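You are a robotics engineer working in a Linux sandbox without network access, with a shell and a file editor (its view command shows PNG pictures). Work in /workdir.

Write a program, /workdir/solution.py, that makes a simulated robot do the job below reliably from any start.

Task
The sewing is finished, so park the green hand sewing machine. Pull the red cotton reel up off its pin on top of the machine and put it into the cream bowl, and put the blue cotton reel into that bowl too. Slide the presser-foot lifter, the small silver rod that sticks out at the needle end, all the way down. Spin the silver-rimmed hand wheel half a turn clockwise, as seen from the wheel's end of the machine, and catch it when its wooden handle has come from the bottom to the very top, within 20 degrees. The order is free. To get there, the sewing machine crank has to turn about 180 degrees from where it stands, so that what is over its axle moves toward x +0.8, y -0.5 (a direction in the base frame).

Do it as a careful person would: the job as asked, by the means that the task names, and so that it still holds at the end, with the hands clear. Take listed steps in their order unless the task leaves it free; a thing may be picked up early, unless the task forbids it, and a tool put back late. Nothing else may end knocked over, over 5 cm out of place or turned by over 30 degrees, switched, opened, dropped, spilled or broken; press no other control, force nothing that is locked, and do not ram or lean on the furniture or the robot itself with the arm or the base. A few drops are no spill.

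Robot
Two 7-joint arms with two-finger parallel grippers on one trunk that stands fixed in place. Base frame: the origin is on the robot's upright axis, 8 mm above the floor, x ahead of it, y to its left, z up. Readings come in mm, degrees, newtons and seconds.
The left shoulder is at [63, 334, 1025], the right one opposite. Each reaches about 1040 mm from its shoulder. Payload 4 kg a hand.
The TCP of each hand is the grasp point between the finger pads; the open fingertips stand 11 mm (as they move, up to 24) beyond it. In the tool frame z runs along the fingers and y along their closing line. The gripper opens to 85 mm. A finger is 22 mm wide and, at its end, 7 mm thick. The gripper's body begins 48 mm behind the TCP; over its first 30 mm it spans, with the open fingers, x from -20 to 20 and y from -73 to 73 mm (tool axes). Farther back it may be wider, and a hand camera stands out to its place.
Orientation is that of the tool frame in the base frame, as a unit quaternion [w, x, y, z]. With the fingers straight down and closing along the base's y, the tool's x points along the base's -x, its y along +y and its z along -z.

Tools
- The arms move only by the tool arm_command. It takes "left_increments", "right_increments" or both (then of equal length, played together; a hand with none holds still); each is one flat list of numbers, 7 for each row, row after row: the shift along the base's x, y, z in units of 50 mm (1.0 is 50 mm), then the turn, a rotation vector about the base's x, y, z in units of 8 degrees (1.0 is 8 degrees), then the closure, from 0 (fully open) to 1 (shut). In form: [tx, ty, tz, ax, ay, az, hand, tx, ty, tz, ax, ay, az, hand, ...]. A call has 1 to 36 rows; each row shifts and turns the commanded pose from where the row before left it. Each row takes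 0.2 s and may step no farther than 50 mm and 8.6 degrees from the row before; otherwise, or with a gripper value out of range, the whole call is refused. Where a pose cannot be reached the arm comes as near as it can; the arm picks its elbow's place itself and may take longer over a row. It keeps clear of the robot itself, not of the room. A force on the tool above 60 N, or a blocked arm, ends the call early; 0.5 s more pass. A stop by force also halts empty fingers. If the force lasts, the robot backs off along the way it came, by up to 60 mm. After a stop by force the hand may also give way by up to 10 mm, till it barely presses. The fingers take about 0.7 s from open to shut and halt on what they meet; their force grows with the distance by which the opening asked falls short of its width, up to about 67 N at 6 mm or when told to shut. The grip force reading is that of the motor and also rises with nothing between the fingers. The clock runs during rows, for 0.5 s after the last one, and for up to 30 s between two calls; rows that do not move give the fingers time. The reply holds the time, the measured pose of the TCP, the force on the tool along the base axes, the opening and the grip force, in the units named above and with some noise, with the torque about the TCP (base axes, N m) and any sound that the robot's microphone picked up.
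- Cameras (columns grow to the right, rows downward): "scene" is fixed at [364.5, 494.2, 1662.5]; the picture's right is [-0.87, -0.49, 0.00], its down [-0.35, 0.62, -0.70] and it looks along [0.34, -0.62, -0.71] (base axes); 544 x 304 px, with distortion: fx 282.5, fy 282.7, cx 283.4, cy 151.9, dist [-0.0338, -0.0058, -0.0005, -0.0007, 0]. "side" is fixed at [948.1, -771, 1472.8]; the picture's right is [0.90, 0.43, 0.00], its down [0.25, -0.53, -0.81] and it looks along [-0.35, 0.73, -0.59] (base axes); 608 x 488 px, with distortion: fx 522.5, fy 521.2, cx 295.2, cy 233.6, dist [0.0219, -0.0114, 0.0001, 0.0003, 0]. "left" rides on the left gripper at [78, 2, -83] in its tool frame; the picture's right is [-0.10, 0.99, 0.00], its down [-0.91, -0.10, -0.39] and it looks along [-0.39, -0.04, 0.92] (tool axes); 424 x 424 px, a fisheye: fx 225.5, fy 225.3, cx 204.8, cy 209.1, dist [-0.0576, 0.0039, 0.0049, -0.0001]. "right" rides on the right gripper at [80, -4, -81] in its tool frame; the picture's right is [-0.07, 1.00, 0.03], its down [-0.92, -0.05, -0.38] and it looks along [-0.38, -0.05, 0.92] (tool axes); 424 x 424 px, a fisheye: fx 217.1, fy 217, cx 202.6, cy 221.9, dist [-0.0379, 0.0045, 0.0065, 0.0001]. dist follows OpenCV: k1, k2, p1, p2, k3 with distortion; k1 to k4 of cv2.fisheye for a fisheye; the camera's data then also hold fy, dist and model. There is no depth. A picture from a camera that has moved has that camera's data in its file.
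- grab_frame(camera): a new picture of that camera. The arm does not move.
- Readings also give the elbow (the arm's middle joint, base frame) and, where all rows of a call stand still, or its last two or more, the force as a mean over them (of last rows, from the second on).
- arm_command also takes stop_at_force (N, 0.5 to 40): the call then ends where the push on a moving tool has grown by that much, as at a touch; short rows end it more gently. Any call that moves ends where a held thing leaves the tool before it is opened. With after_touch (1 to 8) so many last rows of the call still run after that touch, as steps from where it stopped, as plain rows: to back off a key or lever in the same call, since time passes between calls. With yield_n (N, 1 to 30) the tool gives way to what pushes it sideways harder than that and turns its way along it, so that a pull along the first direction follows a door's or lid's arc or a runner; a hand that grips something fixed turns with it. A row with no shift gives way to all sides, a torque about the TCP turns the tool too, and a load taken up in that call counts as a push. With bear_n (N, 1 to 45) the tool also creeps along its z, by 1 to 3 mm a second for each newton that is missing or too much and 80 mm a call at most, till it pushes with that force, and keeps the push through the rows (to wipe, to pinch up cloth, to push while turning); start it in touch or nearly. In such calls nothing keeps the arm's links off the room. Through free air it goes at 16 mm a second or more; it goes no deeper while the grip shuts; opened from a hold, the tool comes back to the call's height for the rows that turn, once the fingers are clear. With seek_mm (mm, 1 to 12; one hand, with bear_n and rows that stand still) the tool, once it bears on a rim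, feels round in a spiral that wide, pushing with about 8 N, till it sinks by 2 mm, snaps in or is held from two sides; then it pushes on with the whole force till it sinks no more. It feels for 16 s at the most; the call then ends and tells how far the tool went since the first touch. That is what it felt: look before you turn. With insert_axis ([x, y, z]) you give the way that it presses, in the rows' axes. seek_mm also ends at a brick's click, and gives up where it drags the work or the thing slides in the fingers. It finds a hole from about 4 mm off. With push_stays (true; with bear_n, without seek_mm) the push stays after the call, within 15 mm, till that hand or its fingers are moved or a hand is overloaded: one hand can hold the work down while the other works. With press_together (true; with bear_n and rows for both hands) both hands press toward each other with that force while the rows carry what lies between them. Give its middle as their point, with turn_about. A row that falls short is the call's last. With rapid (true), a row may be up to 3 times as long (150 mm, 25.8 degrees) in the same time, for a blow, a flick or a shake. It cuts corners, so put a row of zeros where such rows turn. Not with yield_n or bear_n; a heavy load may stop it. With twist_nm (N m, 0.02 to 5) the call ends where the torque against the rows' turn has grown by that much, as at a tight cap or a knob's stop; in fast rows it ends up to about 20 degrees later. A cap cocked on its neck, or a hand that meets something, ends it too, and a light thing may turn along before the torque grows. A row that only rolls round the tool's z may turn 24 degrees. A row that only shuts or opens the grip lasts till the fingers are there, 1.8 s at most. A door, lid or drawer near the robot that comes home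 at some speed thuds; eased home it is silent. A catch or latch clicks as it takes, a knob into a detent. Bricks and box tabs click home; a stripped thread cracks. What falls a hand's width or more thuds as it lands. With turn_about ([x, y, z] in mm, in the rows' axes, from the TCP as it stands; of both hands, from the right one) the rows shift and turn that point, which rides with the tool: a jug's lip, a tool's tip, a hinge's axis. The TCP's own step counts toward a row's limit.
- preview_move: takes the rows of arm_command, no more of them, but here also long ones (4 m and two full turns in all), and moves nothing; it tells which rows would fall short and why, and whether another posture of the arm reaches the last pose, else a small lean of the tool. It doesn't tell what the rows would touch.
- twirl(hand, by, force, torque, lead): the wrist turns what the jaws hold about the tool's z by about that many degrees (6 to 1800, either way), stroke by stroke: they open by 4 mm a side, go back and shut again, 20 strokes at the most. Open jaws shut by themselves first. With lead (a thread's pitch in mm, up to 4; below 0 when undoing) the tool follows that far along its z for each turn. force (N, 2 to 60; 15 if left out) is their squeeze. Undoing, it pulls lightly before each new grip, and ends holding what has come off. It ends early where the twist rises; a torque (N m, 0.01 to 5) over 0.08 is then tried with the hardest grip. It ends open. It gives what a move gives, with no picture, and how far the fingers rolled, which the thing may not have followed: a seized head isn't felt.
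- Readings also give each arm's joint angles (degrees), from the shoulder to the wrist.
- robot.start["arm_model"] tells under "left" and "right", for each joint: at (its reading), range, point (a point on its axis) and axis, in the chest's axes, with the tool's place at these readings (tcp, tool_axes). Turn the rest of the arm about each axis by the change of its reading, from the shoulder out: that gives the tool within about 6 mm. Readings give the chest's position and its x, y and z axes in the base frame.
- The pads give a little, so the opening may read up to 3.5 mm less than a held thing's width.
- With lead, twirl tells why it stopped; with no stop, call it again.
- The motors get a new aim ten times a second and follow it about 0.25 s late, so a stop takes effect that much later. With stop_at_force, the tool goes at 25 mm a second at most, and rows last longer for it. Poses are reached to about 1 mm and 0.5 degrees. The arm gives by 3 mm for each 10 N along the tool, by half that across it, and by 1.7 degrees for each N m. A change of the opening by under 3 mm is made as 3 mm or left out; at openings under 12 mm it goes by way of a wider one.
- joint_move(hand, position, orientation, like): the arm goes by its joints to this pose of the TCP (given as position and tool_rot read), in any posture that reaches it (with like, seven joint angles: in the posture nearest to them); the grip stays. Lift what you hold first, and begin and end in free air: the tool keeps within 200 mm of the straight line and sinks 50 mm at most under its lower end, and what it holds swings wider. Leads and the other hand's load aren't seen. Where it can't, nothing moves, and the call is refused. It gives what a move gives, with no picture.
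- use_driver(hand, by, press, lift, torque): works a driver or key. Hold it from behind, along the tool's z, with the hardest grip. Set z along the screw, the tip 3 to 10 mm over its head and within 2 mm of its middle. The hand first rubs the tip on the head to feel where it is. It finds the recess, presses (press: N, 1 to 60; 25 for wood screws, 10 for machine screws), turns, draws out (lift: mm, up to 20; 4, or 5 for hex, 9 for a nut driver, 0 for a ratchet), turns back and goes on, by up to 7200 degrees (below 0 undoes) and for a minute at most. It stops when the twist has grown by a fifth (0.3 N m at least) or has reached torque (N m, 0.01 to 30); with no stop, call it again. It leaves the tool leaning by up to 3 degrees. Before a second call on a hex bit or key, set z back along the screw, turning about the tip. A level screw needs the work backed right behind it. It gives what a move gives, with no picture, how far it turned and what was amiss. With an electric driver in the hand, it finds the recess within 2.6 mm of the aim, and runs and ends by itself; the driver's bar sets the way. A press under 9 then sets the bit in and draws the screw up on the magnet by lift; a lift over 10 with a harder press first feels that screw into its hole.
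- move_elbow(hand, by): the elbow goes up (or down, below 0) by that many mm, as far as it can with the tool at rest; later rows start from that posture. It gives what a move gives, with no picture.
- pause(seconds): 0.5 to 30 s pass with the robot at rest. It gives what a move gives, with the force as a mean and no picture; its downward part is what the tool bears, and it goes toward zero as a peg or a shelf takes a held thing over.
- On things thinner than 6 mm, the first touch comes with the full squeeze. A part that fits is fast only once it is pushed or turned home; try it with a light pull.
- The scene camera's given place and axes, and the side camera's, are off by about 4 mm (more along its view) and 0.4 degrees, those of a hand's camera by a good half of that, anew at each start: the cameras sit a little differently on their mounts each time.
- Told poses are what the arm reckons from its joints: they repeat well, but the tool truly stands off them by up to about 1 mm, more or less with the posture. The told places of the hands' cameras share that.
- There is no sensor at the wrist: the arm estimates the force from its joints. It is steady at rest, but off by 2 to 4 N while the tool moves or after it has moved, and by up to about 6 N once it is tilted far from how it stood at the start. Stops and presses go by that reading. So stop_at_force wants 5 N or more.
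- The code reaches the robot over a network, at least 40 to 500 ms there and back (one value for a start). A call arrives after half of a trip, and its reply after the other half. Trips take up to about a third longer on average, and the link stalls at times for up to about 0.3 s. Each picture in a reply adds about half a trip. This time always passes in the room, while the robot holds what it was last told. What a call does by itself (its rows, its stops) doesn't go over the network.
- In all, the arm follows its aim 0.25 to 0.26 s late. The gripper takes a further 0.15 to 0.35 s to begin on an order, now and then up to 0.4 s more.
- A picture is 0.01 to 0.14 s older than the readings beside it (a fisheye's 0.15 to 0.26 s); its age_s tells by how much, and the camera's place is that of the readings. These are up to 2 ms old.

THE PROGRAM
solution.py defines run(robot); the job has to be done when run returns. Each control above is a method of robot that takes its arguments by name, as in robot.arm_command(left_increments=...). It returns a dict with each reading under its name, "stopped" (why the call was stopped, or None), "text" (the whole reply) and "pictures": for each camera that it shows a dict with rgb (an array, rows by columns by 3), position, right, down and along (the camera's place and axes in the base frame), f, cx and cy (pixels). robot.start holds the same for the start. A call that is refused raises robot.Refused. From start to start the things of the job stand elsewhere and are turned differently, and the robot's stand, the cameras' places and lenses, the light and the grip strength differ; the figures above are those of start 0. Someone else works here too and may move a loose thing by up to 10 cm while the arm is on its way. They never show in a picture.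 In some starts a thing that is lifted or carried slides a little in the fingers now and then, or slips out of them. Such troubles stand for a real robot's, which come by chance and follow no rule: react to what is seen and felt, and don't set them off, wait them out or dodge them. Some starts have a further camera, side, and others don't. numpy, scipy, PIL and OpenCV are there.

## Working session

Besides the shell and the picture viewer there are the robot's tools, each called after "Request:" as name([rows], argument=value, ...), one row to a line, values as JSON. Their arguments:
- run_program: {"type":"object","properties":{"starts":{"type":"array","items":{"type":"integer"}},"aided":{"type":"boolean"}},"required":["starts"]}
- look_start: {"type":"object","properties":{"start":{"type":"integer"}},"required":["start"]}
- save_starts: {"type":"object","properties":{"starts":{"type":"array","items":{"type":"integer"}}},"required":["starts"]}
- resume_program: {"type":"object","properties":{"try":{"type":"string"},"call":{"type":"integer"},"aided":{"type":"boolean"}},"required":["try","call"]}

Start 0 reads:
t: 0.0
left_position: [371.5, 61.0, 1179.0]
left_tool_rot: [0.0, 0.0, 1.0, 0.0]
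left_force: [0.0, 0.0, 0.0]
left_torque: [0.0, 0.0, 0.0]
left_width: 85.1
left_grasp_force: 0.2
left_joint angles: [38.3, 14.2, -3.3, 65.6, 0.8, 100.2, 138.6]
left_elbow: [144.1, 270.0, 1433.0]
right_position: [329.9, -182.4, 1179.6]
right_tool_rot: [0.0, 0.003, 1.0, -0.001]
right_force: [0.0, 0.0, 0.0]
right_torque: [0.0, 0.0, 0.0]
right_width: 85.1
right_grasp_force: 0.0
right_joint angles: [27.5, -0.4, -1.1, 82.5, 0.1, 98.0, 151.1]
right_elbow: [60.1, -335.9, 1445.9]
chest position: [0.1, -0.0, 1024.7]
chest axes: [[1.0, -0.0001, 0.0], [0.0001, 1.0, 0.0], [0.0, 0.0, 1.0]]
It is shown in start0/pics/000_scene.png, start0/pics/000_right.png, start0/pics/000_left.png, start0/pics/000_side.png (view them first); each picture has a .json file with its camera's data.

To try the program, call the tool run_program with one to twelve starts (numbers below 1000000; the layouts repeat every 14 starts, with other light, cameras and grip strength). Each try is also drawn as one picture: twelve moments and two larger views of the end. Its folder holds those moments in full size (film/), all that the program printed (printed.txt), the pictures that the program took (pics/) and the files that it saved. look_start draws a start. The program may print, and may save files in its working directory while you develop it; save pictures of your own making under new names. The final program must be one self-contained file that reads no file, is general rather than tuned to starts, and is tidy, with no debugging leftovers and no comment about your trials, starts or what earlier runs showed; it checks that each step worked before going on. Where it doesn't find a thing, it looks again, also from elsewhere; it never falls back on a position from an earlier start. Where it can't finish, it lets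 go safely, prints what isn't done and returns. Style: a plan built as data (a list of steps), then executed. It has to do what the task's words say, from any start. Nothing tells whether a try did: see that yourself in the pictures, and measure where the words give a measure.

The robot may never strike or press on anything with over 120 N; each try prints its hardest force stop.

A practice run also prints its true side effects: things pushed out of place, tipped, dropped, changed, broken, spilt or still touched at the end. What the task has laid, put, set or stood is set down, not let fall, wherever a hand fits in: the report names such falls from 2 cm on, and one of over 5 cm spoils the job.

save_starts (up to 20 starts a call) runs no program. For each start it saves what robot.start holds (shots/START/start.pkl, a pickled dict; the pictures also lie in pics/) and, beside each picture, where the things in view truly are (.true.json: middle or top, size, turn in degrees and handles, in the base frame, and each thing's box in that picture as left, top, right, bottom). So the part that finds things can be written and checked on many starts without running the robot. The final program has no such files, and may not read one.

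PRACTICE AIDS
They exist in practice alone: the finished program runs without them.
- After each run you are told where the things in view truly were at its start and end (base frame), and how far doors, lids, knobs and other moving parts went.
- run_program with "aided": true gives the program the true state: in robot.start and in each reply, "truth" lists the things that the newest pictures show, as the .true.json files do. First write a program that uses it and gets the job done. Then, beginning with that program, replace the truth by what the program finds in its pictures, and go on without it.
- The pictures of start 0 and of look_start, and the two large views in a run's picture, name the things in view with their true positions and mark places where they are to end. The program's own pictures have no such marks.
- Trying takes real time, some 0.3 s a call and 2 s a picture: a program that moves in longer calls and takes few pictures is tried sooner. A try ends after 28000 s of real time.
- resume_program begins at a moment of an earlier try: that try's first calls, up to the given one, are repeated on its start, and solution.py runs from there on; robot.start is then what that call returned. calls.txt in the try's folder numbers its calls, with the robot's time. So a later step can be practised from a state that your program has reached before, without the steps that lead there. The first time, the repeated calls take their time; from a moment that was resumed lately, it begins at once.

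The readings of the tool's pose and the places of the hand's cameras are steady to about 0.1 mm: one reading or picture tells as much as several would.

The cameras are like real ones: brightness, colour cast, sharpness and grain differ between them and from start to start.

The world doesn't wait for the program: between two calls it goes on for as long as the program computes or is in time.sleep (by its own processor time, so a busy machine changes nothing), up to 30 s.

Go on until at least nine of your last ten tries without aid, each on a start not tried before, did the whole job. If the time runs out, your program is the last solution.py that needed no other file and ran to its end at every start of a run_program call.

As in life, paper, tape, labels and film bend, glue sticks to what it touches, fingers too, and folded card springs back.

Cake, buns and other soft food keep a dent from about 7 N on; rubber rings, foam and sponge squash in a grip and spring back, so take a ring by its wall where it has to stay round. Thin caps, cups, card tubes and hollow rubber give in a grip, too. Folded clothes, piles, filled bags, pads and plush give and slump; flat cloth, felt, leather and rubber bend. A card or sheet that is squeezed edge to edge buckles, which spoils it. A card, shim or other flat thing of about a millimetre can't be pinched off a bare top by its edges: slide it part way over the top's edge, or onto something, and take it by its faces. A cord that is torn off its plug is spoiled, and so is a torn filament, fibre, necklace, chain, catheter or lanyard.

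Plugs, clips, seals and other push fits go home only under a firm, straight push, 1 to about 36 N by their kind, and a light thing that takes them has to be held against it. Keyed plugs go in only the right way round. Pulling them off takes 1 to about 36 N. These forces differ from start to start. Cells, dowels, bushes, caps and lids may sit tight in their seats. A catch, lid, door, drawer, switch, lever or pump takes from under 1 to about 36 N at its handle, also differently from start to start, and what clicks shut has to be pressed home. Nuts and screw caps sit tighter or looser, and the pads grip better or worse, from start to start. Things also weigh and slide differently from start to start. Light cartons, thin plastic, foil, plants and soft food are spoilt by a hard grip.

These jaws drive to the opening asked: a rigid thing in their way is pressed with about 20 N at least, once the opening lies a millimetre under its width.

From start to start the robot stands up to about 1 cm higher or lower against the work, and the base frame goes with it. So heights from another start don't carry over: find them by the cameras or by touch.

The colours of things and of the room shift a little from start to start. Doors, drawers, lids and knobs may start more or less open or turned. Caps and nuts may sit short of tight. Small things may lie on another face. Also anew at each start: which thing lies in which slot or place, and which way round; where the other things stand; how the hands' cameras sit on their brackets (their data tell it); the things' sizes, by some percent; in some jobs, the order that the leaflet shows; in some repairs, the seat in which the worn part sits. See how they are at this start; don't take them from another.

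```bash
cd /workdir; ls -laR . | head -50; cat start0/pics/*.json; nproc; python3 -c "import cv2, scipy, numpy; print(cv2.__version__, scipy.__version__, numpy.__version__)"
```

```text
.:
total 16
drwxr-xr-x  4 agent agent 4096 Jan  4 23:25 .
drwxr-xr-x 22 root  root  4096 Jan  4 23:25 ..
drwxr-xr-x  2 agent agent 4096 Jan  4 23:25 pics
drwxr-xr-x  3 agent agent 4096 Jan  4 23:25 start0

./pics:
total 8
drwxr-xr-x 2 agent agent 4096 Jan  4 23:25 .
drwxr-xr-x 4 agent agent 4096 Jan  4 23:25 ..

./start0:
total 12
drwxr-xr-x 3 agent agent 4096 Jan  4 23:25 .
drwxr-xr-x 4 agent agent 4096 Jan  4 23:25 ..
drwxr-xr-x 2 agent agent 4096 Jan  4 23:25 pics

./start0/pics:
total 1304
drwxr-xr-x 2 agent agent   4096 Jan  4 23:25 .
drwxr-xr-x 3 agent agent   4096 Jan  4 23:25 ..
-rw-r--r-- 1 agent agent    272 Jan  1  1970 000_left.json
-rw-r--r-- 1 agent agent 244230 Jan  1  1970 000_left.png
-rw-r--r-- 1 agent agent    273 Jan  1  1970 000_right.json
-rw-r--r-- 1 agent agent 301509 Jan  1  1970 000_right.png
-rw-r--r-- 1 agent agent    278 Jan  1  1970 000_scene.json
-rw-r--r-- 1 agent agent 273187 Jan  1  1970 000_scene.png
-rw-r--r-- 1 agent agent    272 Jan  1  1970 000_side.json
-rw-r--r-- 1 agent agent 486646 Jan  1  1970 000_side.png
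{"position": [291.7, 63.7, 1263.7], "right": [0.1024, 0.9948, 0.0021], "down": [0.9146, -0.0951, 0.393], "along": [0.3911, -0.0383, -0.9195], "f": 225.5, "cx": 204.8, "cy": 209.1, "fy": 225.3, "dist": [-0.0576, 0.0039, 0.0049, -0.0001], "model": "fisheye", "age_s": 0.239}{"position": [249.1, -185.9, 1261.5], "right": [0.0709, 0.997, -0.0326], "down": [0.9227, -0.0531, 0.382], "along": [0.3791, -0.0571, -0.9236], "f": 217.1, "cx": 202.6, "cy": 221.9, "fy": 217.0, "dist": [-0.0379, 0.0045, 0.0065, 0.0001], "model": "fisheye", "age_s": 0.194}{"position": [364.5, 494.2, 1662.5], "right": [-0.8738, -0.4864, 0.0], "down": [-0.3451, 0.6199, -0.7047], "along": [0.3427, -0.6157, -0.7095], "f": 282.5, "cx": 283.4, "cy": 151.9, "fy": 282.7, "dist": [-0.0338, -0.0058, -0.0005, -0.0007, 0], "model": "radial", "age_s": 0.043}{"position": [948.1, -771.0, 1472.8], "right": [0.9033, 0.429, 0.0], "down": [0.2531, -0.5329, -0.8075], "along": [-0.3464, 0.7294, -0.5899], "f": 522.5, "cx": 295.2, "cy": 233.6, "fy": 521.2, "dist": [0.0219, -0.0114, 0.0001, 0.0003, 0], "model": "radial", "age_s": 0.02}2
4.12.0 1.16.1 2.3.5
```

View /workdir/start0/pics/000_scene.png

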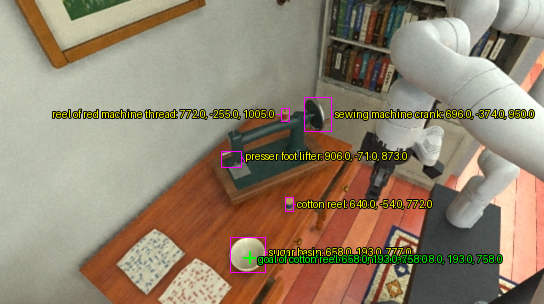

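View /workdir/start0/pics/000_side.png

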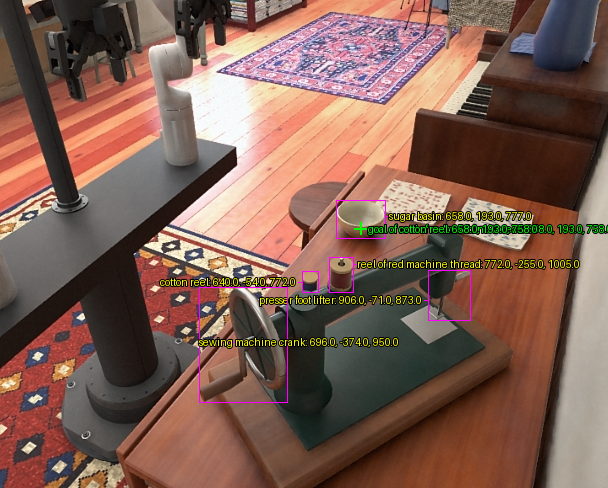

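View /workdir/start0/pics/000_left.png

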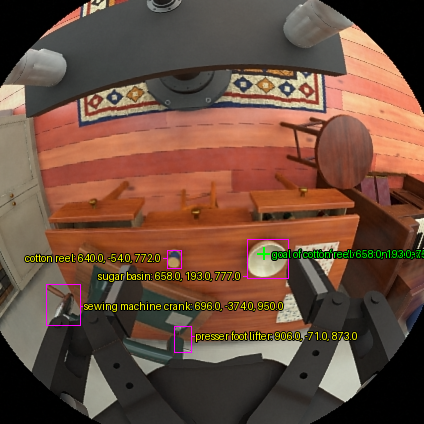

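View /workdir/start0/pics/000_right.png

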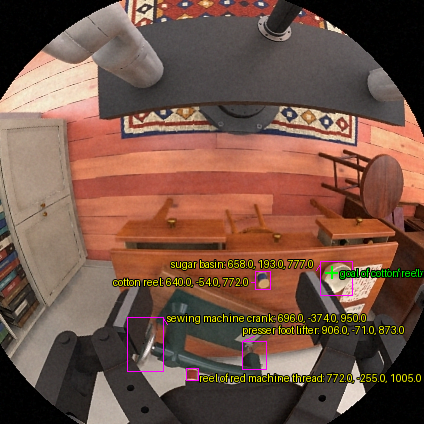

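Request:
save_starts(starts=[0,1,2,3,4,5,6,7,8,9,10,11,12,13,14,15,16,17,18,19])

```text
shots/0: start.pkl, pics/000_scene.true.json, pics/000_right.true.json, pics/000_left.true.json, pics/000_side.true.json
shots/1: start.pkl, pics/000_scene.true.json, pics/000_right.true.json, pics/000_left.true.json, pics/000_side.true.json
shots/2: start.pkl, pics/000_scene.true.json, pics/000_right.true.json, pics/000_left.true.json, pics/000_side.true.json
shots/3: start.pkl, pics/000_scene.true.json, pics/000_right.true.json, pics/000_left.true.json, pics/000_side.true.json
shots/4: start.pkl, pics/000_scene.true.json, pics/000_right.true.json, pics/000_left.true.json, pics/000_side.true.json
shots/5: start.pkl, pics/000_scene.true.json, pics/000_right.true.json, pics/000_left.true.json, pics/000_side.true.json
shots/6: start.pkl, pics/000_scene.true.json, pics/000_right.true.json, pics/000_left.true.json, pics/000_side.true.json
shots/7: start.pkl, pics/000_scene.true.json, pics/000_right.true.json, pics/000_left.true.json, pics/000_side.true.json
shots/8: start.pkl, pics/000_scene.true.json, pics/000_right.true.json, pics/000_left.true.json, pics/000_side.true.json
shots/9: start.pkl, pics/000_scene.true.json, pics/000_right.true.json, pics/000_left.true.json, pics/000_side.true.json
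shots/10: start.pkl, pics/000_scene.true.json, pics/000_right.true.json, pics/000_left.true.json, pics/000_side.true.json
shots/11: start.pkl, pics/000_scene.true.json, pics/000_right.true.json, pics/000_left.true.json, pics/000_side.true.json
shots/12: start.pkl, pics/000_scene.true.json, pics/000_right.true.json, pics/000_left.true.json, pics/000_side.true.json
shots/13: start.pkl, pics/000_scene.true.json, pics/000_right.true.json, pics/000_left.true.json, pics/000_side.true.json
shots/14: start.pkl, pics/000_scene.true.json, pics/000_right.true.json, pics/000_left.true.json, pics/000_side.true.json
shots/15: start.pkl, pics/000_scene.true.json, pics/000_right.true.json, pics/000_left.true.json, pics/000_side.true.json
shots/16: start.pkl, pics/000_scene.true.json, pics/000_right.true.json, pics/000_left.true.json, pics/000_side.true.json
shots/17: start.pkl, pics/000_scene.true.json, pics/000_right.true.json, pics/000_left.true.json, pics/000_side.true.json
shots/18: start.pkl, pics/000_scene.true.json, pics/000_right.true.json, pics/000_left.true.json, pics/000_side.true.json
shots/19: start.pkl, pics/000_scene.true.json, pics/000_right.true.json, pics/000_left.true.json, pics/000_side.true.json
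```

```bash
cd /workdir; ls -R shots | head -40
```

```text
shots:
0
1
10
11
12
13
14
15
16
17
18
19
2
3
4
5
6
7
8
9

shots/0:
pics
start.pkl

shots/0/pics:
000_left.json
000_left.png
000_left.true.json
000_right.json
000_right.png
000_right.true.json
000_scene.json
000_scene.png
000_scene.true.json
000_side.json
000_side.png
000_side.true.json
```

```bash
cd /workdir; cat shots/0/pics/000_side.true.json | python3 -m json.tool --compact; echo; python3 -c "
import pickle
d=pickle.load(open('shots/0/start.pkl','rb'))
for k,v in d.items():
    if k=='pictures':
        for c,p in v.items(): print(c,{a:(b if a!='rgb' else b.shape) for a,b in p.items()})
    else: print(k,':',v)
"
```

```text
{"time_s":0.0,"things":[{"name":"reel of red machine thread","centre":[772.0,-255.0,1005.0],"size":[32.0,32.0,36.0],"yaw":-30.0,"tilt":0,"foot_top_z":[987.0,1023.0],"box":[329,257,353,292]},{"name":"sugar basin","centre":[658.0,193.0,777.0],"size":[110.0,105.0,51.0],"yaw":-152.0,"tilt":0,"foot_top_z":[751.0,802.0],"box":[336,200,385,238]},{"name":"cotton reel","centre":[640.0,-54.0,772.0],"size":[32.0,30.0,42.0],"yaw":-18.0,"tilt":0,"foot_top_z":[751.0,793.0],"box":[302,271,318,292]},{"name":"presser foot lifter","centre":[906.0,-71.0,873.0],"handles":[[919.0,-53.0,901.0]],"moves":"slides","axis":[0.0,0.0,-1.0],"now":0.2,"shut_open":[0.0,27.0],"box":[428,270,470,320]},{"name":"sewing machine crank","centre":[696.0,-374.0,950.0],"handles":[[668.0,-418.0,896.0]],"moves":"turns","axis":[0.54,0.84,0.0],"pivot":[706.0,-358.0,956.0],"now":0.0,"shut_open":[0.0,360.0],"box":[199,287,287,402]}]}

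stopped : None
text : t: 0.0
left_position: [371.5, 61.0, 1179.0]
left_tool_rot: [0.0, 0.0, 1.0, 0.0]
left_force: [0.0, 0.0, 0.0]
left_torque: [0.0, 0.0, 0.0]
left_width: 85.1
left_grasp_force: 0.2
left_joint angles: [38.3, 14.2, -3.3, 65.6, 0.8, 100.2, 138.6]
left_elbow: [144.1, 270.0, 1433.0]
right_position: [329.9, -182.4, 1179.6]
right_tool_rot: [0.0, 0.003, 1.0, -0.001]
right_force: [0.0, 0.0, 0.0]
right_torque: [0.0, 0.0, 0.0]
right_width: 85.1
right_grasp_force: 0.0
right_joint angles: [27.5, -0.4, -1.1, 82.5, 0.1, 98.0, 151.1]
right_elbow: [60.1, -335.9, 1445.9]
chest position: [0.1, -0.0, 1024.7]
chest axes: [[1.0, -0.0001, 0.0], [0.0001, 1.0, 0.0], [0.0, 0.0, 1.0]]
t : 0.0
left_position : [371.5, 61.0, 1179.0]
left_tool_rot : [0.0, 0.0, 1.0, 0.0]
left_force : [0.0, 0.0, 0.0]
left_torque : [0.0, 0.0, 0.0]
left_width : 85.1
left_grasp_force : 0.2
left_joint angles : [38.3, 14.2, -3.3, 65.6, 0.8, 100.2, 138.6]
left_elbow : [144.1, 270.0, 1433.0]
right_position : [329.9, -182.4, 1179.6]
right_tool_rot : [0.0, 0.003, 1.0, -0.001]
right_force : [0.0, 0.0, 0.0]
right_torque : [0.0, 0.0, 0.0]
right_width : 85.1
right_grasp_force : 0.0
right_joint angles : [27.5, -0.4, -1.1, 82.5, 0.1, 98.0, 151.1]
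right_elbow : [60.1, -335.9, 1445.9]
chest position : [0.1, -0.0, 1024.7]
chest axes : [[1.0, -0.0001, 0.0], [0.0001, 1.0, 0.0], [0.0, 0.0, 1.0]]
scene {'position': array([ 364.5,  494.2, 1662.5]), 'right': array([-0.8738, -0.4864,  0.    ]), 'down': array([-0.3451,  0.6199, -0.7047]), 'along': array([ 0.3427, -0.6157, -0.7095]), 'f': 282.5, 'cx': 283.4, 'cy': 151.9, 'fy': 282.7, 'dist': array([-0.0338, -0.0058, -0.0005, -0.0007,  0.    ]), 'model': 'radial', 'age_s': 0.043, 'rgb': (304, 544, 3)}
right {'position': array([ 249.1, -185.9, 1261.5]), 'right': array([ 0.0709,  0.997 , -0.0326]), 'down': array([ 0.9227, -0.0531,  0.382 ]), 'along': array([ 0.3791, -0.0571, -0.9236]), 'f': 217.1, 'cx': 202.6, 'cy': 221.9, 'fy': 217.0, 'dist': array([-0.0379,  0.0045,  0.0065,  0.0001]), 'model': 'fisheye', 'age_s': 0.194, 'rgb': (424, 424, 3)}
left {'position': array([ 291.7,   63.7, 1263.7]), 'right': array([0.1024, 0.9948, 0.0021]), 'down': array([ 0.9146, -0.0951,  0.393 ]), 'along': array([ 0.3911, -0.0383, -0.9195]), 'f': 225.5, 'cx': 204.8, 'cy': 209.1, 'fy': 225.3, 'dist': array([-0.0576,  0.0039,  0.0049, -0.0001]), 'model': 'fisheye', 'age_s': 0.239, 'rgb': (424, 424, 3)}
side {'position': array([ 948.1, -771. , 1472.8]), 'right': array([0.9033, 0.429 , 0.    ]), 'down': array([ 0.2531, -0.5329, -0.8075]), 'along': array([-0.3464,  0.7294, -0.5899]), 'f': 522.5, 'cx': 295.2, 'cy': 233.6, 'fy': 521.2, 'dist': array([ 0.0219, -0.0114,  0.0001,  0.0003,  0.    ]), 'model': 'radial', 'age_s': 0.02, 'rgb': (488, 608, 3)}
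arm_model : {'left': {'at': [38.34, 14.18, -3.32, 65.64, 0.85, 100.23, 138.56], 'range': [[-175.0, 175.0], [-126.0, 126.0], [-175.0, 175.0], [2.0, 145.0], [-175.0, 175.0], [-117.0, 117.0], [-175.0, 175.0]], 'point': [[60.0, 330.0, -128.4], [63.3, 334.2, 0.0], [107.7, 307.2, 204.0], [143.9, 270.5, 408.0], [293.5, 130.0, 445.0], [371.6, 60.9, 463.8], [371.4, 60.9, 296.3]], 'axis': [[0.0, 0.0, -1.0], [0.6204, 0.7843, 0.0], [0.1922, -0.152, 0.9695], [0.6634, 0.7481, -0.0142], [0.738, -0.6511, 0.1771], [0.6615, 0.7499, 0.0004], [-0.0001, 0.0006, -1.0]], 'slides': [False, False, False, False, False, False, False], 'tcp': [371.4, 61.0, 154.3], 'tool_axes': [[-1.0, -0.0005, 0.0001], [-0.0005, 1.0, 0.0006], [-0.0001, 0.0006, -1.0]]}, 'right': {'at': [27.47, -0.41, -1.1, 82.46, 0.1, 98.01, 151.12], 'range': [[-175.0, 175.0], [-126.0, 126.0], [-175.0, 175.0], [2.0, 145.0], [-175.0, 175.0], [-117.0, 117.0], [-175.0, 175.0]], 'point': [[60.0, -330.0, -128.4], [62.5, -334.8, 0.0], [64.1, -341.1, 210.4], [59.7, -336.2, 420.7], [238.0, -231.9, 449.6], [330.0, -181.5, 464.2], [329.9, -181.7, 296.7]], 'axis': [[0.0, 0.0, 1.0], [-0.4613, 0.8872, 0.0], [0.0063, 0.0033, -1.0], [-0.4782, 0.8782, -0.0001], [-0.8698, -0.4737, -0.1382], [-0.478, 0.8783, -0.0018], [0.0001, 0.0021, 1.0]], 'slides': [False, False, False, False, False, False, False], 'tcp': [329.9, -182.0, 154.7], 'tool_axes': [[-1.0, 0.0057, 0.0001], [0.0057, 1.0, -0.0021], [-0.0001, -0.0021, -1.0]]}}
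```

```bash
cd /workdir; cat > tr.py <<'E'
import json,glob,pickle,numpy as np
def truth(s):
    T={}
    for f in glob.glob(f'shots/{s}/pics/*.true.json'):
        for t in json.load(open(f))['things']: T[t['name']]=t
    return T
def start(s): return pickle.load(open(f'shots/{s}/start.pkl','rb'))
if __name__=='__main__':
  np.set_printoptions(precision=1,suppress=True,linewidth=200)
  for s in range(20):
    T=truth(s); d=start(s)
    print('==',s,list(d['pictures']), d['left_position'],d['right_position'], d['pictures']['scene']['position'], d['pictures']['scene']['rgb'].shape,d['pictures']['left']['rgb'].shape,d['pictures']['left']['model'])
    for n,t in T.items(): print('  ',{k:v for k,v in t.items() if k!='box'})
E
python3 tr.py
```

```text
== 0 ['scene', 'right', 'left', 'side'] [371.5, 61.0, 1179.0] [329.9, -182.4, 1179.6] [ 364.5  494.2 1662.5] (304, 544, 3) (424, 424, 3) fisheye
   {'name': 'reel of red machine thread', 'centre': [772.0, -255.0, 1005.0], 'size': [32.0, 32.0, 36.0], 'yaw': -30.0, 'tilt': 0, 'foot_top_z': [987.0, 1023.0]}
   {'name': 'sugar basin', 'centre': [658.0, 193.0, 777.0], 'size': [110.0, 105.0, 51.0], 'yaw': -152.0, 'tilt': 0, 'foot_top_z': [751.0, 802.0]}
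   {'name': 'cotton reel', 'centre': [640.0, -54.0, 772.0], 'size': [32.0, 30.0, 42.0], 'yaw': -18.0, 'tilt': 0, 'foot_top_z': [751.0, 793.0]}
   {'name': 'presser foot lifter', 'centre': [906.0, -71.0, 873.0], 'handles': [[919.0, -53.0, 901.0]], 'moves': 'slides', 'axis': [0.0, 0.0, -1.0], 'now': 0.2, 'shut_open': [0.0, 27.0]}
   {'name': 'sewing machine crank', 'centre': [696.0, -374.0, 950.0], 'handles': [[668.0, -418.0, 896.0]], 'moves': 'turns', 'axis': [0.54, 0.84, 0.0], 'pivot': [706.0, -358.0, 956.0], 'now': 0.0, 'shut_open': [0.0, 360.0]}
== 1 ['scene', 'right', 'left', 'side'] [459.6, -12.9, 1186.2] [342.2, -307.2, 1186.1] [ 777.2 -819.3 1638.5] (304, 544, 3) (424, 424, 3) fisheye
   {'name': 'reel of red machine thread', 'centre': [687.0, -375.0, 1012.0], 'size': [32.0, 32.0, 36.0], 'yaw': -3.0, 'tilt': 0, 'foot_top_z': [994.0, 1030.0]}
   {'name': 'sugar basin', 'centre': [571.0, 73.0, 784.0], 'size': [110.0, 105.0, 51.0], 'yaw': 175.0, 'tilt': 0, 'foot_top_z': [758.0, 809.0]}
   {'name': 'cotton reel', 'centre': [573.0, -163.0, 779.0], 'size': [32.0, 30.0, 42.0], 'yaw': 8.0, 'tilt': 0, 'foot_top_z': [758.0, 800.0]}
   {'name': 'presser foot lifter', 'centre': [830.0, -198.0, 880.0], 'handles': [[845.0, -180.0, 908.0]], 'moves': 'slides', 'axis': [0.0, 0.0, -1.0], 'now': 0.2, 'shut_open': [0.0, 27.0]}
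   {'name': 'sewing machine crank', 'centre': [605.0, -490.0, 957.0], 'handles': [[575.0, -532.0, 903.0]], 'moves': 'turns', 'axis': [0.58, 0.81, 0.0], 'pivot': [616.0, -474.0, 963.0], 'now': 0.0, 'shut_open': [0.0, 360.0]}
== 2 ['scene', 'right', 'left', 'side'] [326.6, 433.9, 1181.6] [459.7, 23.7, 1181.0] [ 531.8  835.6 1712.4] (304, 544, 3) (424, 424, 3) fisheye
   {'name': 'reel of red machine thread', 'centre': [886.0, 340.0, 1007.0], 'size': [32.0, 32.0, 36.0], 'yaw': -61.0, 'tilt': 0, 'foot_top_z': [989.0, 1025.0]}
   {'name': 'sugar basin', 'centre': [568.0, 484.0, 779.0], 'size': [110.0, 105.0, 51.0], 'yaw': 57.0, 'tilt': 0, 'foot_top_z': [753.0, 804.0]}
   {'name': 'cotton reel', 'centre': [656.0, 376.0, 774.0], 'size': [32.0, 30.0, 42.0], 'yaw': 40.0, 'tilt': 0, 'foot_top_z': [753.0, 795.0]}
   {'name': 'presser foot lifter', 'centre': [827.0, 560.0, 875.0], 'handles': [[821.0, 582.0, 903.0]], 'moves': 'slides', 'axis': [0.0, 0.0, -1.0], 'now': 0.2, 'shut_open': [0.0, 27.0]}
   {'name': 'sewing machine crank', 'centre': [931.0, 206.0, 952.0], 'handles': [[947.0, 157.0, 898.0]], 'moves': 'turns', 'axis': [-0.31, 0.95, 0.0], 'pivot': [925.0, 224.0, 958.0], 'now': 0.0, 'shut_open': [0.0, 360.0]}
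== 3 ['scene', 'right', 'left', 'side'] [334.9, 496.2, 1181.1] [458.9, 17.0, 1180.7] [1360.4  803.3 1817.6] (304, 544, 3) (424, 424, 3) fisheye
   {'name': 'reel of red machine thread', 'centre': [656.0, 666.0, 1007.0], 'size': [32.0, 32.0, 36.0], 'yaw': -6.0, 'tilt': 0, 'foot_top_z': [989.0, 1025.0]}
   {'name': 'sugar basin', 'centre': [241.0, 588.0, 778.0], 'size': [110.0, 105.0, 51.0], 'yaw': 135.0, 'tilt': 0, 'foot_top_z': [753.0, 804.0]}
   {'name': 'cotton reel', 'centre': [446.0, 554.0, 774.0], 'size': [32.0, 30.0, 42.0], 'yaw': 84.0, 'tilt': 0, 'foot_top_z': [753.0, 795.0]}
   {'name': 'presser foot lifter', 'centre': [477.0, 808.0, 874.0], 'handles': [[460.0, 822.0, 902.0]], 'moves': 'slides', 'axis': [0.0, 0.0, -1.0], 'now': 0.2, 'shut_open': [0.0, 27.0]}
   {'name': 'sewing machine crank', 'centre': [771.0, 585.0, 951.0], 'handles': [[814.0, 555.0, 897.0]], 'moves': 'turns', 'axis': [-0.82, 0.58, 0.0], 'pivot': [756.0, 596.0, 957.0], 'now': 0.0, 'shut_open': [0.0, 360.0]}
== 4 ['scene', 'right', 'left', 'side'] [426.9, 336.0, 1134.8] [376.4, 6.9, 1074.1] [1320.3   18.  1452.9] (304, 544, 3) (424, 424, 3) fisheye
   {'name': 'reel of red machine thread', 'centre': [858.0, 246.0, 1012.0], 'size': [32.0, 32.0, 36.0], 'yaw': -58.0, 'tilt': 0, 'foot_top_z': [994.0, 1030.0]}
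   {'name': 'sugar basin', 'centre': [546.0, 374.0, 783.0], 'size': [110.0, 105.0, 51.0], 'yaw': 31.0, 'tilt': 0, 'foot_top_z': [758.0, 809.0]}
   {'name': 'cotton reel', 'centre': [620.0, 276.0, 779.0], 'size': [32.0, 30.0, 42.0], 'yaw': 33.0, 'tilt': 0, 'foot_top_z': [758.0, 800.0]}
   {'name': 'presser foot lifter', 'centre': [796.0, 465.0, 879.0], 'handles': [[791.0, 487.0, 908.0]], 'moves': 'slides', 'axis': [0.0, 0.0, -1.0], 'now': 0.2, 'shut_open': [0.0, 27.0]}
   {'name': 'sewing machine crank', 'centre': [904.0, 112.0, 956.0], 'handles': [[921.0, 63.0, 903.0]], 'moves': 'turns', 'axis': [-0.32, 0.95, 0.0], 'pivot': [898.0, 130.0, 963.0], 'now': 0.0, 'shut_open': [0.0, 360.0]}
   {'name': 'quilt patch', 'centre': [468.0, 558.0, 761.0], 'corners': [[354.0, 554.0, 761.0], [469.0, 447.0, 763.0], [578.0, 561.0, 763.0], [462.0, 667.0, 762.0]], 'top_z': 764.0, 'own_corners': [[354.0, 554.0, 761.0], [469.0, 447.0, 763.0], [578.0, 561.0, 763.0], [462.0, 667.0, 762.0]], 'lies_open': 1.0}
== 5 ['scene', 'right', 'left', 'side'] [457.7, -35.4, 1191.9] [323.3, -436.9, 1193.3] [ 496.5  205.  1759.2] (304, 544, 3) (424, 424, 3) fisheye
   {'name': 'reel of red machine thread', 'centre': [735.0, -638.0, 1019.0], 'size': [32.0, 32.0, 36.0], 'yaw': 89.0, 'tilt': 0, 'foot_top_z': [1001.0, 1037.0]}
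   {'name': 'sugar basin', 'centre': [794.0, -150.0, 790.0], 'size': [110.0, 105.0, 51.0], 'yaw': 28.0, 'tilt': 0, 'foot_top_z': [765.0, 816.0]}
   {'name': 'cotton reel', 'centre': [539.0, -387.0, 786.0], 'size': [32.0, 30.0, 42.0], 'yaw': 13.0, 'tilt': 0, 'foot_top_z': [765.0, 807.0]}
   {'name': 'presser foot lifter', 'centre': [869.0, -454.0, 887.0], 'handles': [[882.0, -436.0, 915.0]], 'moves': 'slides', 'axis': [0.0, 0.0, -1.0], 'now': 0.2, 'shut_open': [0.0, 27.0]}
   {'name': 'sewing machine crank', 'centre': [659.0, -757.0, 963.0], 'handles': [[630.0, -801.0, 910.0]], 'moves': 'turns', 'axis': [0.54, 0.84, 0.0], 'pivot': [669.0, -741.0, 970.0], 'now': 0.0, 'shut_open': [0.0, 360.0]}
== 6 ['scene', 'right', 'left', 'side'] [459.3, -22.0, 1196.8] [344.7, -420.5, 1197.0] [ 899.7  507.3 1714.1] (304, 544, 3) (424, 424, 3) fisheye
   {'name': 'reel of red machine thread', 'centre': [320.0, -819.0, 1023.0], 'size': [32.0, 32.0, 36.0], 'yaw': -24.0, 'tilt': 0, 'foot_top_z': [1005.0, 1041.0]}
   {'name': 'sugar basin', 'centre': [576.0, -514.0, 795.0], 'size': [110.0, 105.0, 51.0], 'yaw': 122.0, 'tilt': 0, 'foot_top_z': [769.0, 820.0]}
   {'name': 'cotton reel', 'centre': [351.0, -582.0, 790.0], 'size': [32.0, 30.0, 42.0], 'yaw': -27.0, 'tilt': 0, 'foot_top_z': [769.0, 811.0]}
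   {'name': 'presser foot lifter', 'centre': [541.0, -766.0, 891.0], 'handles': [[563.0, -761.0, 919.0]], 'moves': 'slides', 'axis': [0.0, 0.0, -1.0], 'now': 0.2, 'shut_open': [0.0, 27.0]}
   {'name': 'sewing machine crank', 'centre': [185.0, -860.0, 968.0], 'handles': [[135.0, -875.0, 914.0]], 'moves': 'turns', 'axis': [0.96, 0.29, 0.0], 'pivot': [203.0, -854.0, 974.0], 'now': 0.0, 'shut_open': [0.0, 360.0]}
== 7 ['scene', 'right', 'left', 'side'] [350.8, 297.2, 1184.5] [457.6, -43.5, 1184.7] [ 243.5  570.7 1690.3] (304, 544, 3) (424, 424, 3) fisheye
   {'name': 'reel of red machine thread', 'centre': [904.0, 154.0, 1010.0], 'size': [32.0, 32.0, 36.0], 'yaw': -129.0, 'tilt': 0, 'foot_top_z': [992.0, 1028.0]}
   {'name': 'sugar basin', 'centre': [605.0, 402.0, 782.0], 'size': [110.0, 105.0, 51.0], 'yaw': -43.0, 'tilt': 0, 'foot_top_z': [756.0, 807.0]}
   {'name': 'cotton reel', 'centre': [681.0, 190.0, 777.0], 'size': [32.0, 30.0, 42.0], 'yaw': 60.0, 'tilt': 0, 'foot_top_z': [756.0, 798.0]}
   {'name': 'presser foot lifter', 'centre': [842.0, 374.0, 878.0], 'handles': [[836.0, 396.0, 906.0]], 'moves': 'slides', 'axis': [0.0, 0.0, -1.0], 'now': 0.2, 'shut_open': [0.0, 27.0]}
   {'name': 'sewing machine crank', 'centre': [949.0, 21.0, 955.0], 'handles': [[966.0, -28.0, 901.0]], 'moves': 'turns', 'axis': [-0.32, 0.95, 0.0], 'pivot': [943.0, 39.0, 961.0], 'now': 0.0, 'shut_open': [0.0, 360.0]}
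== 8 ['scene', 'right', 'left', 'side'] [296.1, 351.0, 1229.1] [373.7, 45.6, 1197.5] [ 129.   747.7 1655.4] (304, 544, 3) (424, 424, 3) fisheye
   {'name': 'reel of red machine thread', 'centre': [807.0, 307.0, 1023.0], 'size': [32.0, 32.0, 36.0], 'yaw': 121.0, 'tilt': 0, 'foot_top_z': [1005.0, 1041.0]}
   {'name': 'sugar basin', 'centre': [464.0, 527.0, 795.0], 'size': [110.0, 105.0, 51.0], 'yaw': -136.0, 'tilt': 0, 'foot_top_z': [769.0, 820.0]}
   {'name': 'cotton reel', 'centre': [587.0, 327.0, 790.0], 'size': [32.0, 30.0, 42.0], 'yaw': 43.0, 'tilt': 0, 'foot_top_z': [769.0, 811.0]}
   {'name': 'presser foot lifter', 'centre': [741.0, 525.0, 891.0], 'handles': [[734.0, 547.0, 919.0]], 'moves': 'slides', 'axis': [0.0, 0.0, -1.0], 'now': 0.2, 'shut_open': [0.0, 27.0]}
   {'name': 'sewing machine crank', 'centre': [856.0, 175.0, 968.0], 'handles': [[874.0, 126.0, 914.0]], 'moves': 'turns', 'axis': [-0.34, 0.94, 0.0], 'pivot': [849.0, 193.0, 974.0], 'now': 0.0, 'shut_open': [0.0, 360.0]}
== 9 ['scene', 'right', 'left', 'side'] [348.3, 142.1, 1219.6] [357.6, -117.3, 1186.5] [ 366.2  626.2 1579.4] (304, 544, 3) (424, 424, 3) fisheye
   {'name': 'reel of red machine thread', 'centre': [824.0, -81.0, 1012.0], 'size': [32.0, 32.0, 36.0], 'yaw': -49.0, 'tilt': 0, 'foot_top_z': [994.0, 1030.0]}
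   {'name': 'sugar basin', 'centre': [709.0, 253.0, 784.0], 'size': [110.0, 105.0, 51.0], 'yaw': 18.0, 'tilt': 0, 'foot_top_z': [758.0, 809.0]}
   {'name': 'cotton reel', 'centre': [698.0, 118.0, 779.0], 'size': [32.0, 30.0, 42.0], 'yaw': -1.0, 'tilt': 0, 'foot_top_z': [758.0, 800.0]}
   {'name': 'presser foot lifter', 'centre': [949.0, 109.0, 880.0], 'handles': [[962.0, 128.0, 908.0]], 'moves': 'slides', 'axis': [0.0, 0.0, -1.0], 'now': 0.2, 'shut_open': [0.0, 27.0]}
   {'name': 'sewing machine crank', 'centre': [754.0, -203.0, 957.0], 'handles': [[727.0, -248.0, 903.0]], 'moves': 'turns', 'axis': [0.5, 0.87, 0.0], 'pivot': [763.0, -187.0, 963.0], 'now': 0.0, 'shut_open': [0.0, 360.0]}
== 10 ['scene', 'right', 'left', 'side'] [459.5, -15.6, 1190.9] [173.4, -659.2, 1190.4] [ 787.1  186.4 2088.1] (304, 544, 3) (424, 424, 3) fisheye
   {'name': 'reel of red machine thread', 'centre': [283.0, -767.0, 1017.0], 'size': [32.0, 32.0, 36.0], 'yaw': 13.0, 'tilt': 0, 'foot_top_z': [999.0, 1035.0]}
   {'name': 'sugar basin', 'centre': [531.0, -397.0, 788.0], 'size': [110.0, 105.0, 51.0], 'yaw': -110.0, 'tilt': 0, 'foot_top_z': [763.0, 814.0]}
   {'name': 'cotton reel', 'centre': [310.0, -463.0, 784.0], 'size': [32.0, 30.0, 42.0], 'yaw': -60.0, 'tilt': 0, 'foot_top_z': [763.0, 805.0]}
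   {'name': 'presser foot lifter', 'centre': [508.0, -729.0, 884.0], 'handles': [[530.0, -725.0, 912.0]], 'moves': 'slides', 'axis': [0.0, 0.0, -1.0], 'now': 0.2, 'shut_open': [0.0, 27.0]}
   {'name': 'sewing machine crank', 'centre': [146.0, -799.0, 961.0], 'handles': [[95.0, -810.0, 908.0]], 'moves': 'turns', 'axis': [0.97, 0.22, 0.0], 'pivot': [164.0, -794.0, 968.0], 'now': 0.0, 'shut_open': [0.0, 360.0]}
   {'name': 'hand sewing machine', 'centre': [341.0, -754.0, 904.0], 'size': [460.0, 240.0, 282.0], 'yaw': -167.0, 'tilt': 0, 'foot_top_z': [763.0, 1045.0]}
   {'name': 'needle bar', 'centre': [484.0, -713.0, 873.0], 'moves': 'slides', 'axis': [0.0, 0.0, -1.0], 'now': 2.0, 'shut_open': [0.0, 30.0]}
== 11 ['scene', 'right', 'left', 'side'] [397.4, 370.3, 1180.3] [372.2, -54.3, 1179.9] [ 137.6  892.1 2004.5] (304, 544, 3) (424, 424, 3) fisheye
   {'name': 'reel of red machine thread', 'centre': [835.0, 213.0, 1006.0], 'size': [32.0, 32.0, 36.0], 'yaw': 178.0, 'tilt': 0, 'foot_top_z': [988.0, 1024.0]}
   {'name': 'sugar basin', 'centre': [498.0, 499.0, 778.0], 'size': [110.0, 105.0, 51.0], 'yaw': -35.0, 'tilt': 0, 'foot_top_z': [752.0, 803.0]}
   {'name': 'cotton reel', 'centre': [613.0, 274.0, 773.0], 'size': [32.0, 30.0, 42.0], 'yaw': 41.0, 'tilt': 0, 'foot_top_z': [752.0, 794.0]}
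   {'name': 'presser foot lifter', 'centre': [801.0, 439.0, 874.0], 'handles': [[797.0, 461.0, 902.0]], 'moves': 'slides', 'axis': [0.0, 0.0, -1.0], 'now': 0.2, 'shut_open': [0.0, 27.0]}
   {'name': 'sewing machine crank', 'centre': [864.0, 76.0, 951.0], 'handles': [[875.0, 24.0, 897.0]], 'moves': 'turns', 'axis': [-0.21, 0.98, 0.0], 'pivot': [861.0, 94.0, 957.0], 'now': 0.0, 'shut_open': [0.0, 360.0]}
== 12 ['scene', 'right', 'left', 'side'] [309.2, 447.3, 1192.0] [457.0, 41.2, 1190.9] [-416.7 1094.  1668.8] (304, 544, 3) (424, 424, 3) fisheye
   {'name': 'reel of red machine thread', 'centre': [608.0, 436.0, 1018.0], 'size': [32.0, 32.0, 36.0], 'yaw': 89.0, 'tilt': 0, 'foot_top_z': [1000.0, 1036.0]}
   {'name': 'sugar basin', 'centre': [232.0, 611.0, 789.0], 'size': [110.0, 105.0, 51.0], 'yaw': 26.0, 'tilt': 0, 'foot_top_z': [764.0, 815.0]}
   {'name': 'cotton reel', 'centre': [392.0, 490.0, 785.0], 'size': [32.0, 30.0, 42.0], 'yaw': 24.0, 'tilt': 0, 'foot_top_z': [764.0, 806.0]}
   {'name': 'presser foot lifter', 'centre': [567.0, 660.0, 885.0], 'handles': [[563.0, 682.0, 913.0]], 'moves': 'slides', 'axis': [0.0, 0.0, -1.0], 'now': 0.2, 'shut_open': [0.0, 27.0]}
   {'name': 'sewing machine crank', 'centre': [641.0, 299.0, 962.0], 'handles': [[653.0, 248.0, 908.0]], 'moves': 'turns', 'axis': [-0.23, 0.97, 0.0], 'pivot': [637.0, 317.0, 968.0], 'now': 0.0, 'shut_open': [0.0, 360.0]}
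   {'name': 'needle bar', 'centre': [552.0, 636.0, 874.0], 'moves': 'slides', 'axis': [0.0, 0.0, -1.0], 'now': 2.0, 'shut_open': [0.0, 30.0]}
== 13 ['scene', 'right', 'left', 'side'] [317.3, 331.9, 1246.6] [373.1, 45.5, 1188.2] [-423.5  455.7 1548. ] (304, 544, 3) (424, 424, 3) fisheye
   {'name': 'reel of red machine thread', 'centre': [522.0, 709.0, 1014.0], 'size': [32.0, 32.0, 36.0], 'yaw': 41.0, 'tilt': 0, 'foot_top_z': [996.0, 1032.0]}
   {'name': 'sugar basin', 'centre': [103.0, 594.0, 785.0], 'size': [110.0, 105.0, 51.0], 'yaw': -85.0, 'tilt': 0, 'foot_top_z': [760.0, 811.0]}
   {'name': 'cotton reel', 'centre': [328.0, 609.0, 781.0], 'size': [32.0, 30.0, 42.0], 'yaw': 75.0, 'tilt': 0, 'foot_top_z': [760.0, 802.0]}
   {'name': 'presser foot lifter', 'centre': [344.0, 851.0, 881.0], 'handles': [[327.0, 866.0, 909.0]], 'moves': 'slides', 'axis': [0.0, 0.0, -1.0], 'now': 0.2, 'shut_open': [0.0, 27.0]}
   {'name': 'sewing machine crank', 'centre': [636.0, 627.0, 958.0], 'handles': [[679.0, 596.0, 905.0]], 'moves': 'turns', 'axis': [-0.81, 0.58, 0.0], 'pivot': [621.0, 638.0, 965.0], 'now': 0.0, 'shut_open': [0.0, 360.0]}
== 14 ['scene', 'right', 'left', 'side'] [370.4, 63.9, 1179.0] [314.7, -206.5, 1240.7] [ 371.1  639.3 1497.8] (304, 544, 3) (424, 424, 3) fisheye
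   {'name': 'reel of red machine thread', 'centre': [772.0, -255.0, 1005.0], 'size': [32.0, 32.0, 36.0], 'yaw': -30.0, 'tilt': 0, 'foot_top_z': [987.0, 1023.0]}
   {'name': 'sugar basin', 'centre': [658.0, 193.0, 777.0], 'size': [110.0, 105.0, 51.0], 'yaw': -152.0, 'tilt': 0, 'foot_top_z': [751.0, 802.0]}
   {'name': 'cotton reel', 'centre': [640.0, -54.0, 772.0], 'size': [32.0, 30.0, 42.0], 'yaw': -18.0, 'tilt': 0, 'foot_top_z': [751.0, 793.0]}
   {'name': 'presser foot lifter', 'centre': [906.0, -71.0, 873.0], 'handles': [[919.0, -53.0, 901.0]], 'moves': 'slides', 'axis': [0.0, 0.0, -1.0], 'now': 0.2, 'shut_open': [0.0, 27.0]}
   {'name': 'sewing machine crank', 'centre': [696.0, -374.0, 950.0], 'handles': [[668.0, -418.0, 896.0]], 'moves': 'turns', 'axis': [0.54, 0.84, 0.0], 'pivot': [706.0, -358.0, 956.0], 'now': 0.0, 'shut_open': [0.0, 360.0]}
== 15 ['scene', 'right', 'left', 'side'] [459.6, 15.3, 1185.9] [341.4, -308.2, 1186.4] [ 666.6  334.8 1746.9] (304, 544, 3) (424, 424, 3) fisheye
   {'name': 'reel of red machine thread', 'centre': [688.0, -375.0, 1012.0], 'size': [32.0, 32.0, 36.0], 'yaw': -3.0, 'tilt': 0, 'foot_top_z': [994.0, 1030.0]}
   {'name': 'sugar basin', 'centre': [571.0, 73.0, 784.0], 'size': [110.0, 105.0, 51.0], 'yaw': 175.0, 'tilt': 0, 'foot_top_z': [758.0, 809.0]}
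   {'name': 'cotton reel', 'centre': [573.0, -163.0, 779.0], 'size': [32.0, 30.0, 42.0], 'yaw': 8.0, 'tilt': 0, 'foot_top_z': [758.0, 800.0]}
   {'name': 'presser foot lifter', 'centre': [830.0, -198.0, 880.0], 'handles': [[845.0, -180.0, 908.0]], 'moves': 'slides', 'axis': [0.0, 0.0, -1.0], 'now': 0.2, 'shut_open': [0.0, 27.0]}
   {'name': 'sewing machine crank', 'centre': [605.0, -490.0, 957.0], 'handles': [[575.0, -532.0, 903.0]], 'moves': 'turns', 'axis': [0.58, 0.81, 0.0], 'pivot': [616.0, -474.0, 963.0], 'now': 0.0, 'shut_open': [0.0, 360.0]}
== 16 ['scene', 'right', 'left', 'side'] [337.8, 425.3, 1228.2] [460.3, 5.1, 1181.2] [ 128.9  705.9 1592.6] (304, 544, 3) (424, 424, 3) fisheye
   {'name': 'reel of red machine thread', 'centre': [886.0, 340.0, 1007.0], 'size': [32.0, 32.0, 36.0], 'yaw': -61.0, 'tilt': 0, 'foot_top_z': [989.0, 1025.0]}
   {'name': 'sugar basin', 'centre': [568.0, 484.0, 779.0], 'size': [110.0, 105.0, 51.0], 'yaw': 57.0, 'tilt': 0, 'foot_top_z': [753.0, 804.0]}
   {'name': 'cotton reel', 'centre': [656.0, 376.0, 774.0], 'size': [32.0, 30.0, 42.0], 'yaw': 40.0, 'tilt': 0, 'foot_top_z': [753.0, 795.0]}
   {'name': 'presser foot lifter', 'centre': [827.0, 560.0, 875.0], 'handles': [[821.0, 582.0, 903.0]], 'moves': 'slides', 'axis': [0.0, 0.0, -1.0], 'now': 0.2, 'shut_open': [0.0, 27.0]}
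   {'name': 'sewing machine crank', 'centre': [931.0, 206.0, 952.0], 'handles': [[947.0, 157.0, 898.0]], 'moves': 'turns', 'axis': [-0.31, 0.95, 0.0], 'pivot': [925.0, 224.0, 958.0], 'now': 0.0, 'shut_open': [0.0, 360.0]}
== 17 ['scene', 'right', 'left', 'side'] [334.8, 428.3, 1180.5] [455.1, 60.4, 1179.8] [-312.1  405.8 1534.8] (304, 544, 3) (424, 424, 3) fisheye
   {'name': 'reel of red machine thread', 'centre': [656.0, 666.0, 1007.0], 'size': [32.0, 32.0, 36.0], 'yaw': -6.0, 'tilt': 0, 'foot_top_z': [989.0, 1025.0]}
   {'name': 'sugar basin', 'centre': [241.0, 588.0, 778.0], 'size': [110.0, 105.0, 51.0], 'yaw': 135.0, 'tilt': 0, 'foot_top_z': [753.0, 804.0]}
   {'name': 'cotton reel', 'centre': [446.0, 554.0, 774.0], 'size': [32.0, 30.0, 42.0], 'yaw': 84.0, 'tilt': 0, 'foot_top_z': [753.0, 795.0]}
   {'name': 'presser foot lifter', 'centre': [477.0, 808.0, 874.0], 'handles': [[460.0, 822.0, 902.0]], 'moves': 'slides', 'axis': [0.0, 0.0, -1.0], 'now': 0.2, 'shut_open': [0.0, 27.0]}
   {'name': 'sewing machine crank', 'centre': [771.0, 585.0, 951.0], 'handles': [[814.0, 555.0, 897.0]], 'moves': 'turns', 'axis': [-0.82, 0.58, 0.0], 'pivot': [756.0, 596.0, 957.0], 'now': 0.0, 'shut_open': [0.0, 360.0]}
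== 18 ['scene', 'right', 'left', 'side'] [413.3, 354.0, 1151.3] [373.9, -48.1, 1074.0] [1176.9  168.  1652.3] (304, 544, 3) (424, 424, 3) fisheye
   {'name': 'reel of red machine thread', 'centre': [858.0, 246.0, 1012.0], 'size': [32.0, 32.0, 36.0], 'yaw': -58.0, 'tilt': 0, 'foot_top_z': [994.0, 1030.0]}
   {'name': 'sugar basin', 'centre': [546.0, 374.0, 783.0], 'size': [110.0, 105.0, 51.0], 'yaw': 31.0, 'tilt': 0, 'foot_top_z': [758.0, 809.0]}
   {'name': 'cotton reel', 'centre': [620.0, 276.0, 779.0], 'size': [32.0, 30.0, 42.0], 'yaw': 33.0, 'tilt': 0, 'foot_top_z': [758.0, 800.0]}
   {'name': 'presser foot lifter', 'centre': [796.0, 465.0, 879.0], 'handles': [[791.0, 487.0, 908.0]], 'moves': 'slides', 'axis': [0.0, 0.0, -1.0], 'now': 0.2, 'shut_open': [0.0, 27.0]}
   {'name': 'sewing machine crank', 'centre': [904.0, 112.0, 956.0], 'handles': [[921.0, 63.0, 903.0]], 'moves': 'turns', 'axis': [-0.32, 0.95, 0.0], 'pivot': [898.0, 130.0, 963.0], 'now': 0.0, 'shut_open': [0.0, 360.0]}
   {'name': 'quilt patch', 'centre': [468.0, 558.0, 761.0], 'corners': [[354.0, 554.0, 761.0], [469.0, 447.0, 763.0], [578.0, 561.0, 763.0], [462.0, 667.0, 762.0]], 'top_z': 764.0, 'own_corners': [[354.0, 554.0, 761.0], [469.0, 447.0, 763.0], [578.0, 561.0, 763.0], [462.0, 667.0, 762.0]], 'lies_open': 1.0}
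== 19 ['scene', 'right', 'left', 'side'] [370.0, -68.6, 1192.7] [352.6, -413.4, 1192.9] [  872.7 -1174.4  1507.9] (304, 544, 3) (424, 424, 3) fisheye
   {'name': 'reel of red machine thread', 'centre': [735.0, -638.0, 1019.0], 'size': [32.0, 32.0, 36.0], 'yaw': 89.0, 'tilt': 0, 'foot_top_z': [1001.0, 1037.0]}
   {'name': 'sugar basin', 'centre': [794.0, -150.0, 790.0], 'size': [110.0, 105.0, 51.0], 'yaw': 28.0, 'tilt': 0, 'foot_top_z': [765.0, 816.0]}
   {'name': 'cotton reel', 'centre': [539.0, -387.0, 786.0], 'size': [32.0, 30.0, 42.0], 'yaw': 13.0, 'tilt': 0, 'foot_top_z': [765.0, 807.0]}
   {'name': 'presser foot lifter', 'centre': [869.0, -454.0, 887.0], 'handles': [[882.0, -436.0, 915.0]], 'moves': 'slides', 'axis': [0.0, 0.0, -1.0], 'now': 0.2, 'shut_open': [0.0, 27.0]}
   {'name': 'sewing machine crank', 'centre': [659.0, -757.0, 963.0], 'handles': [[630.0, -801.0, 910.0]], 'moves': 'turns', 'axis': [0.54, 0.84, 0.0], 'pivot': [669.0, -741.0, 970.0], 'now': 0.0, 'shut_open': [0.0, 360.0]}
```

```bash
cd /workdir; mkdir -p v; cat > mont.py <<'E'
import cv2,numpy as np,sys
def mont(ims,cols,out,scale=1):
    h=max(i.shape[0] for i in ims);w=max(i.shape[1] for i in ims)
    rows=(len(ims)+cols-1)//cols
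    M=np.zeros((rows*h,cols*w,3),np.uint8)
    for k,i in enumerate(ims): M[k//cols*h:k//cols*h+i.shape[0],k%cols*w:k%cols*w+i.shape[1]]=i
    if scale!=1: M=cv2.resize(M,None,fx=scale,fy=scale,interpolation=cv2.INTER_CUBIC if scale>1 else cv2.INTER_AREA)
    cv2.imwrite(out,M)
if __name__=='__main__':
    out=sys.argv[1];cols=int(sys.argv[2]);sc=float(sys.argv[3])
    mont([cv2.imread(f) for f in sys.argv[4:]],cols,out,sc)
E
python3 mont.py v/scene.png 3 1 $(for i in $(seq 0 14); do echo shots/$i/pics/000_scene.png; done)
python3 mont.py v/side.png 3 1 $(for i in $(seq 0 8); do echo shots/$i/pics/000_side.png; done)
python3 mont.py v/side2.png 3 1 $(for i in $(seq 9 17); do echo shots/$i/pics/000_side.png; done)
```

```text
(no output)
```

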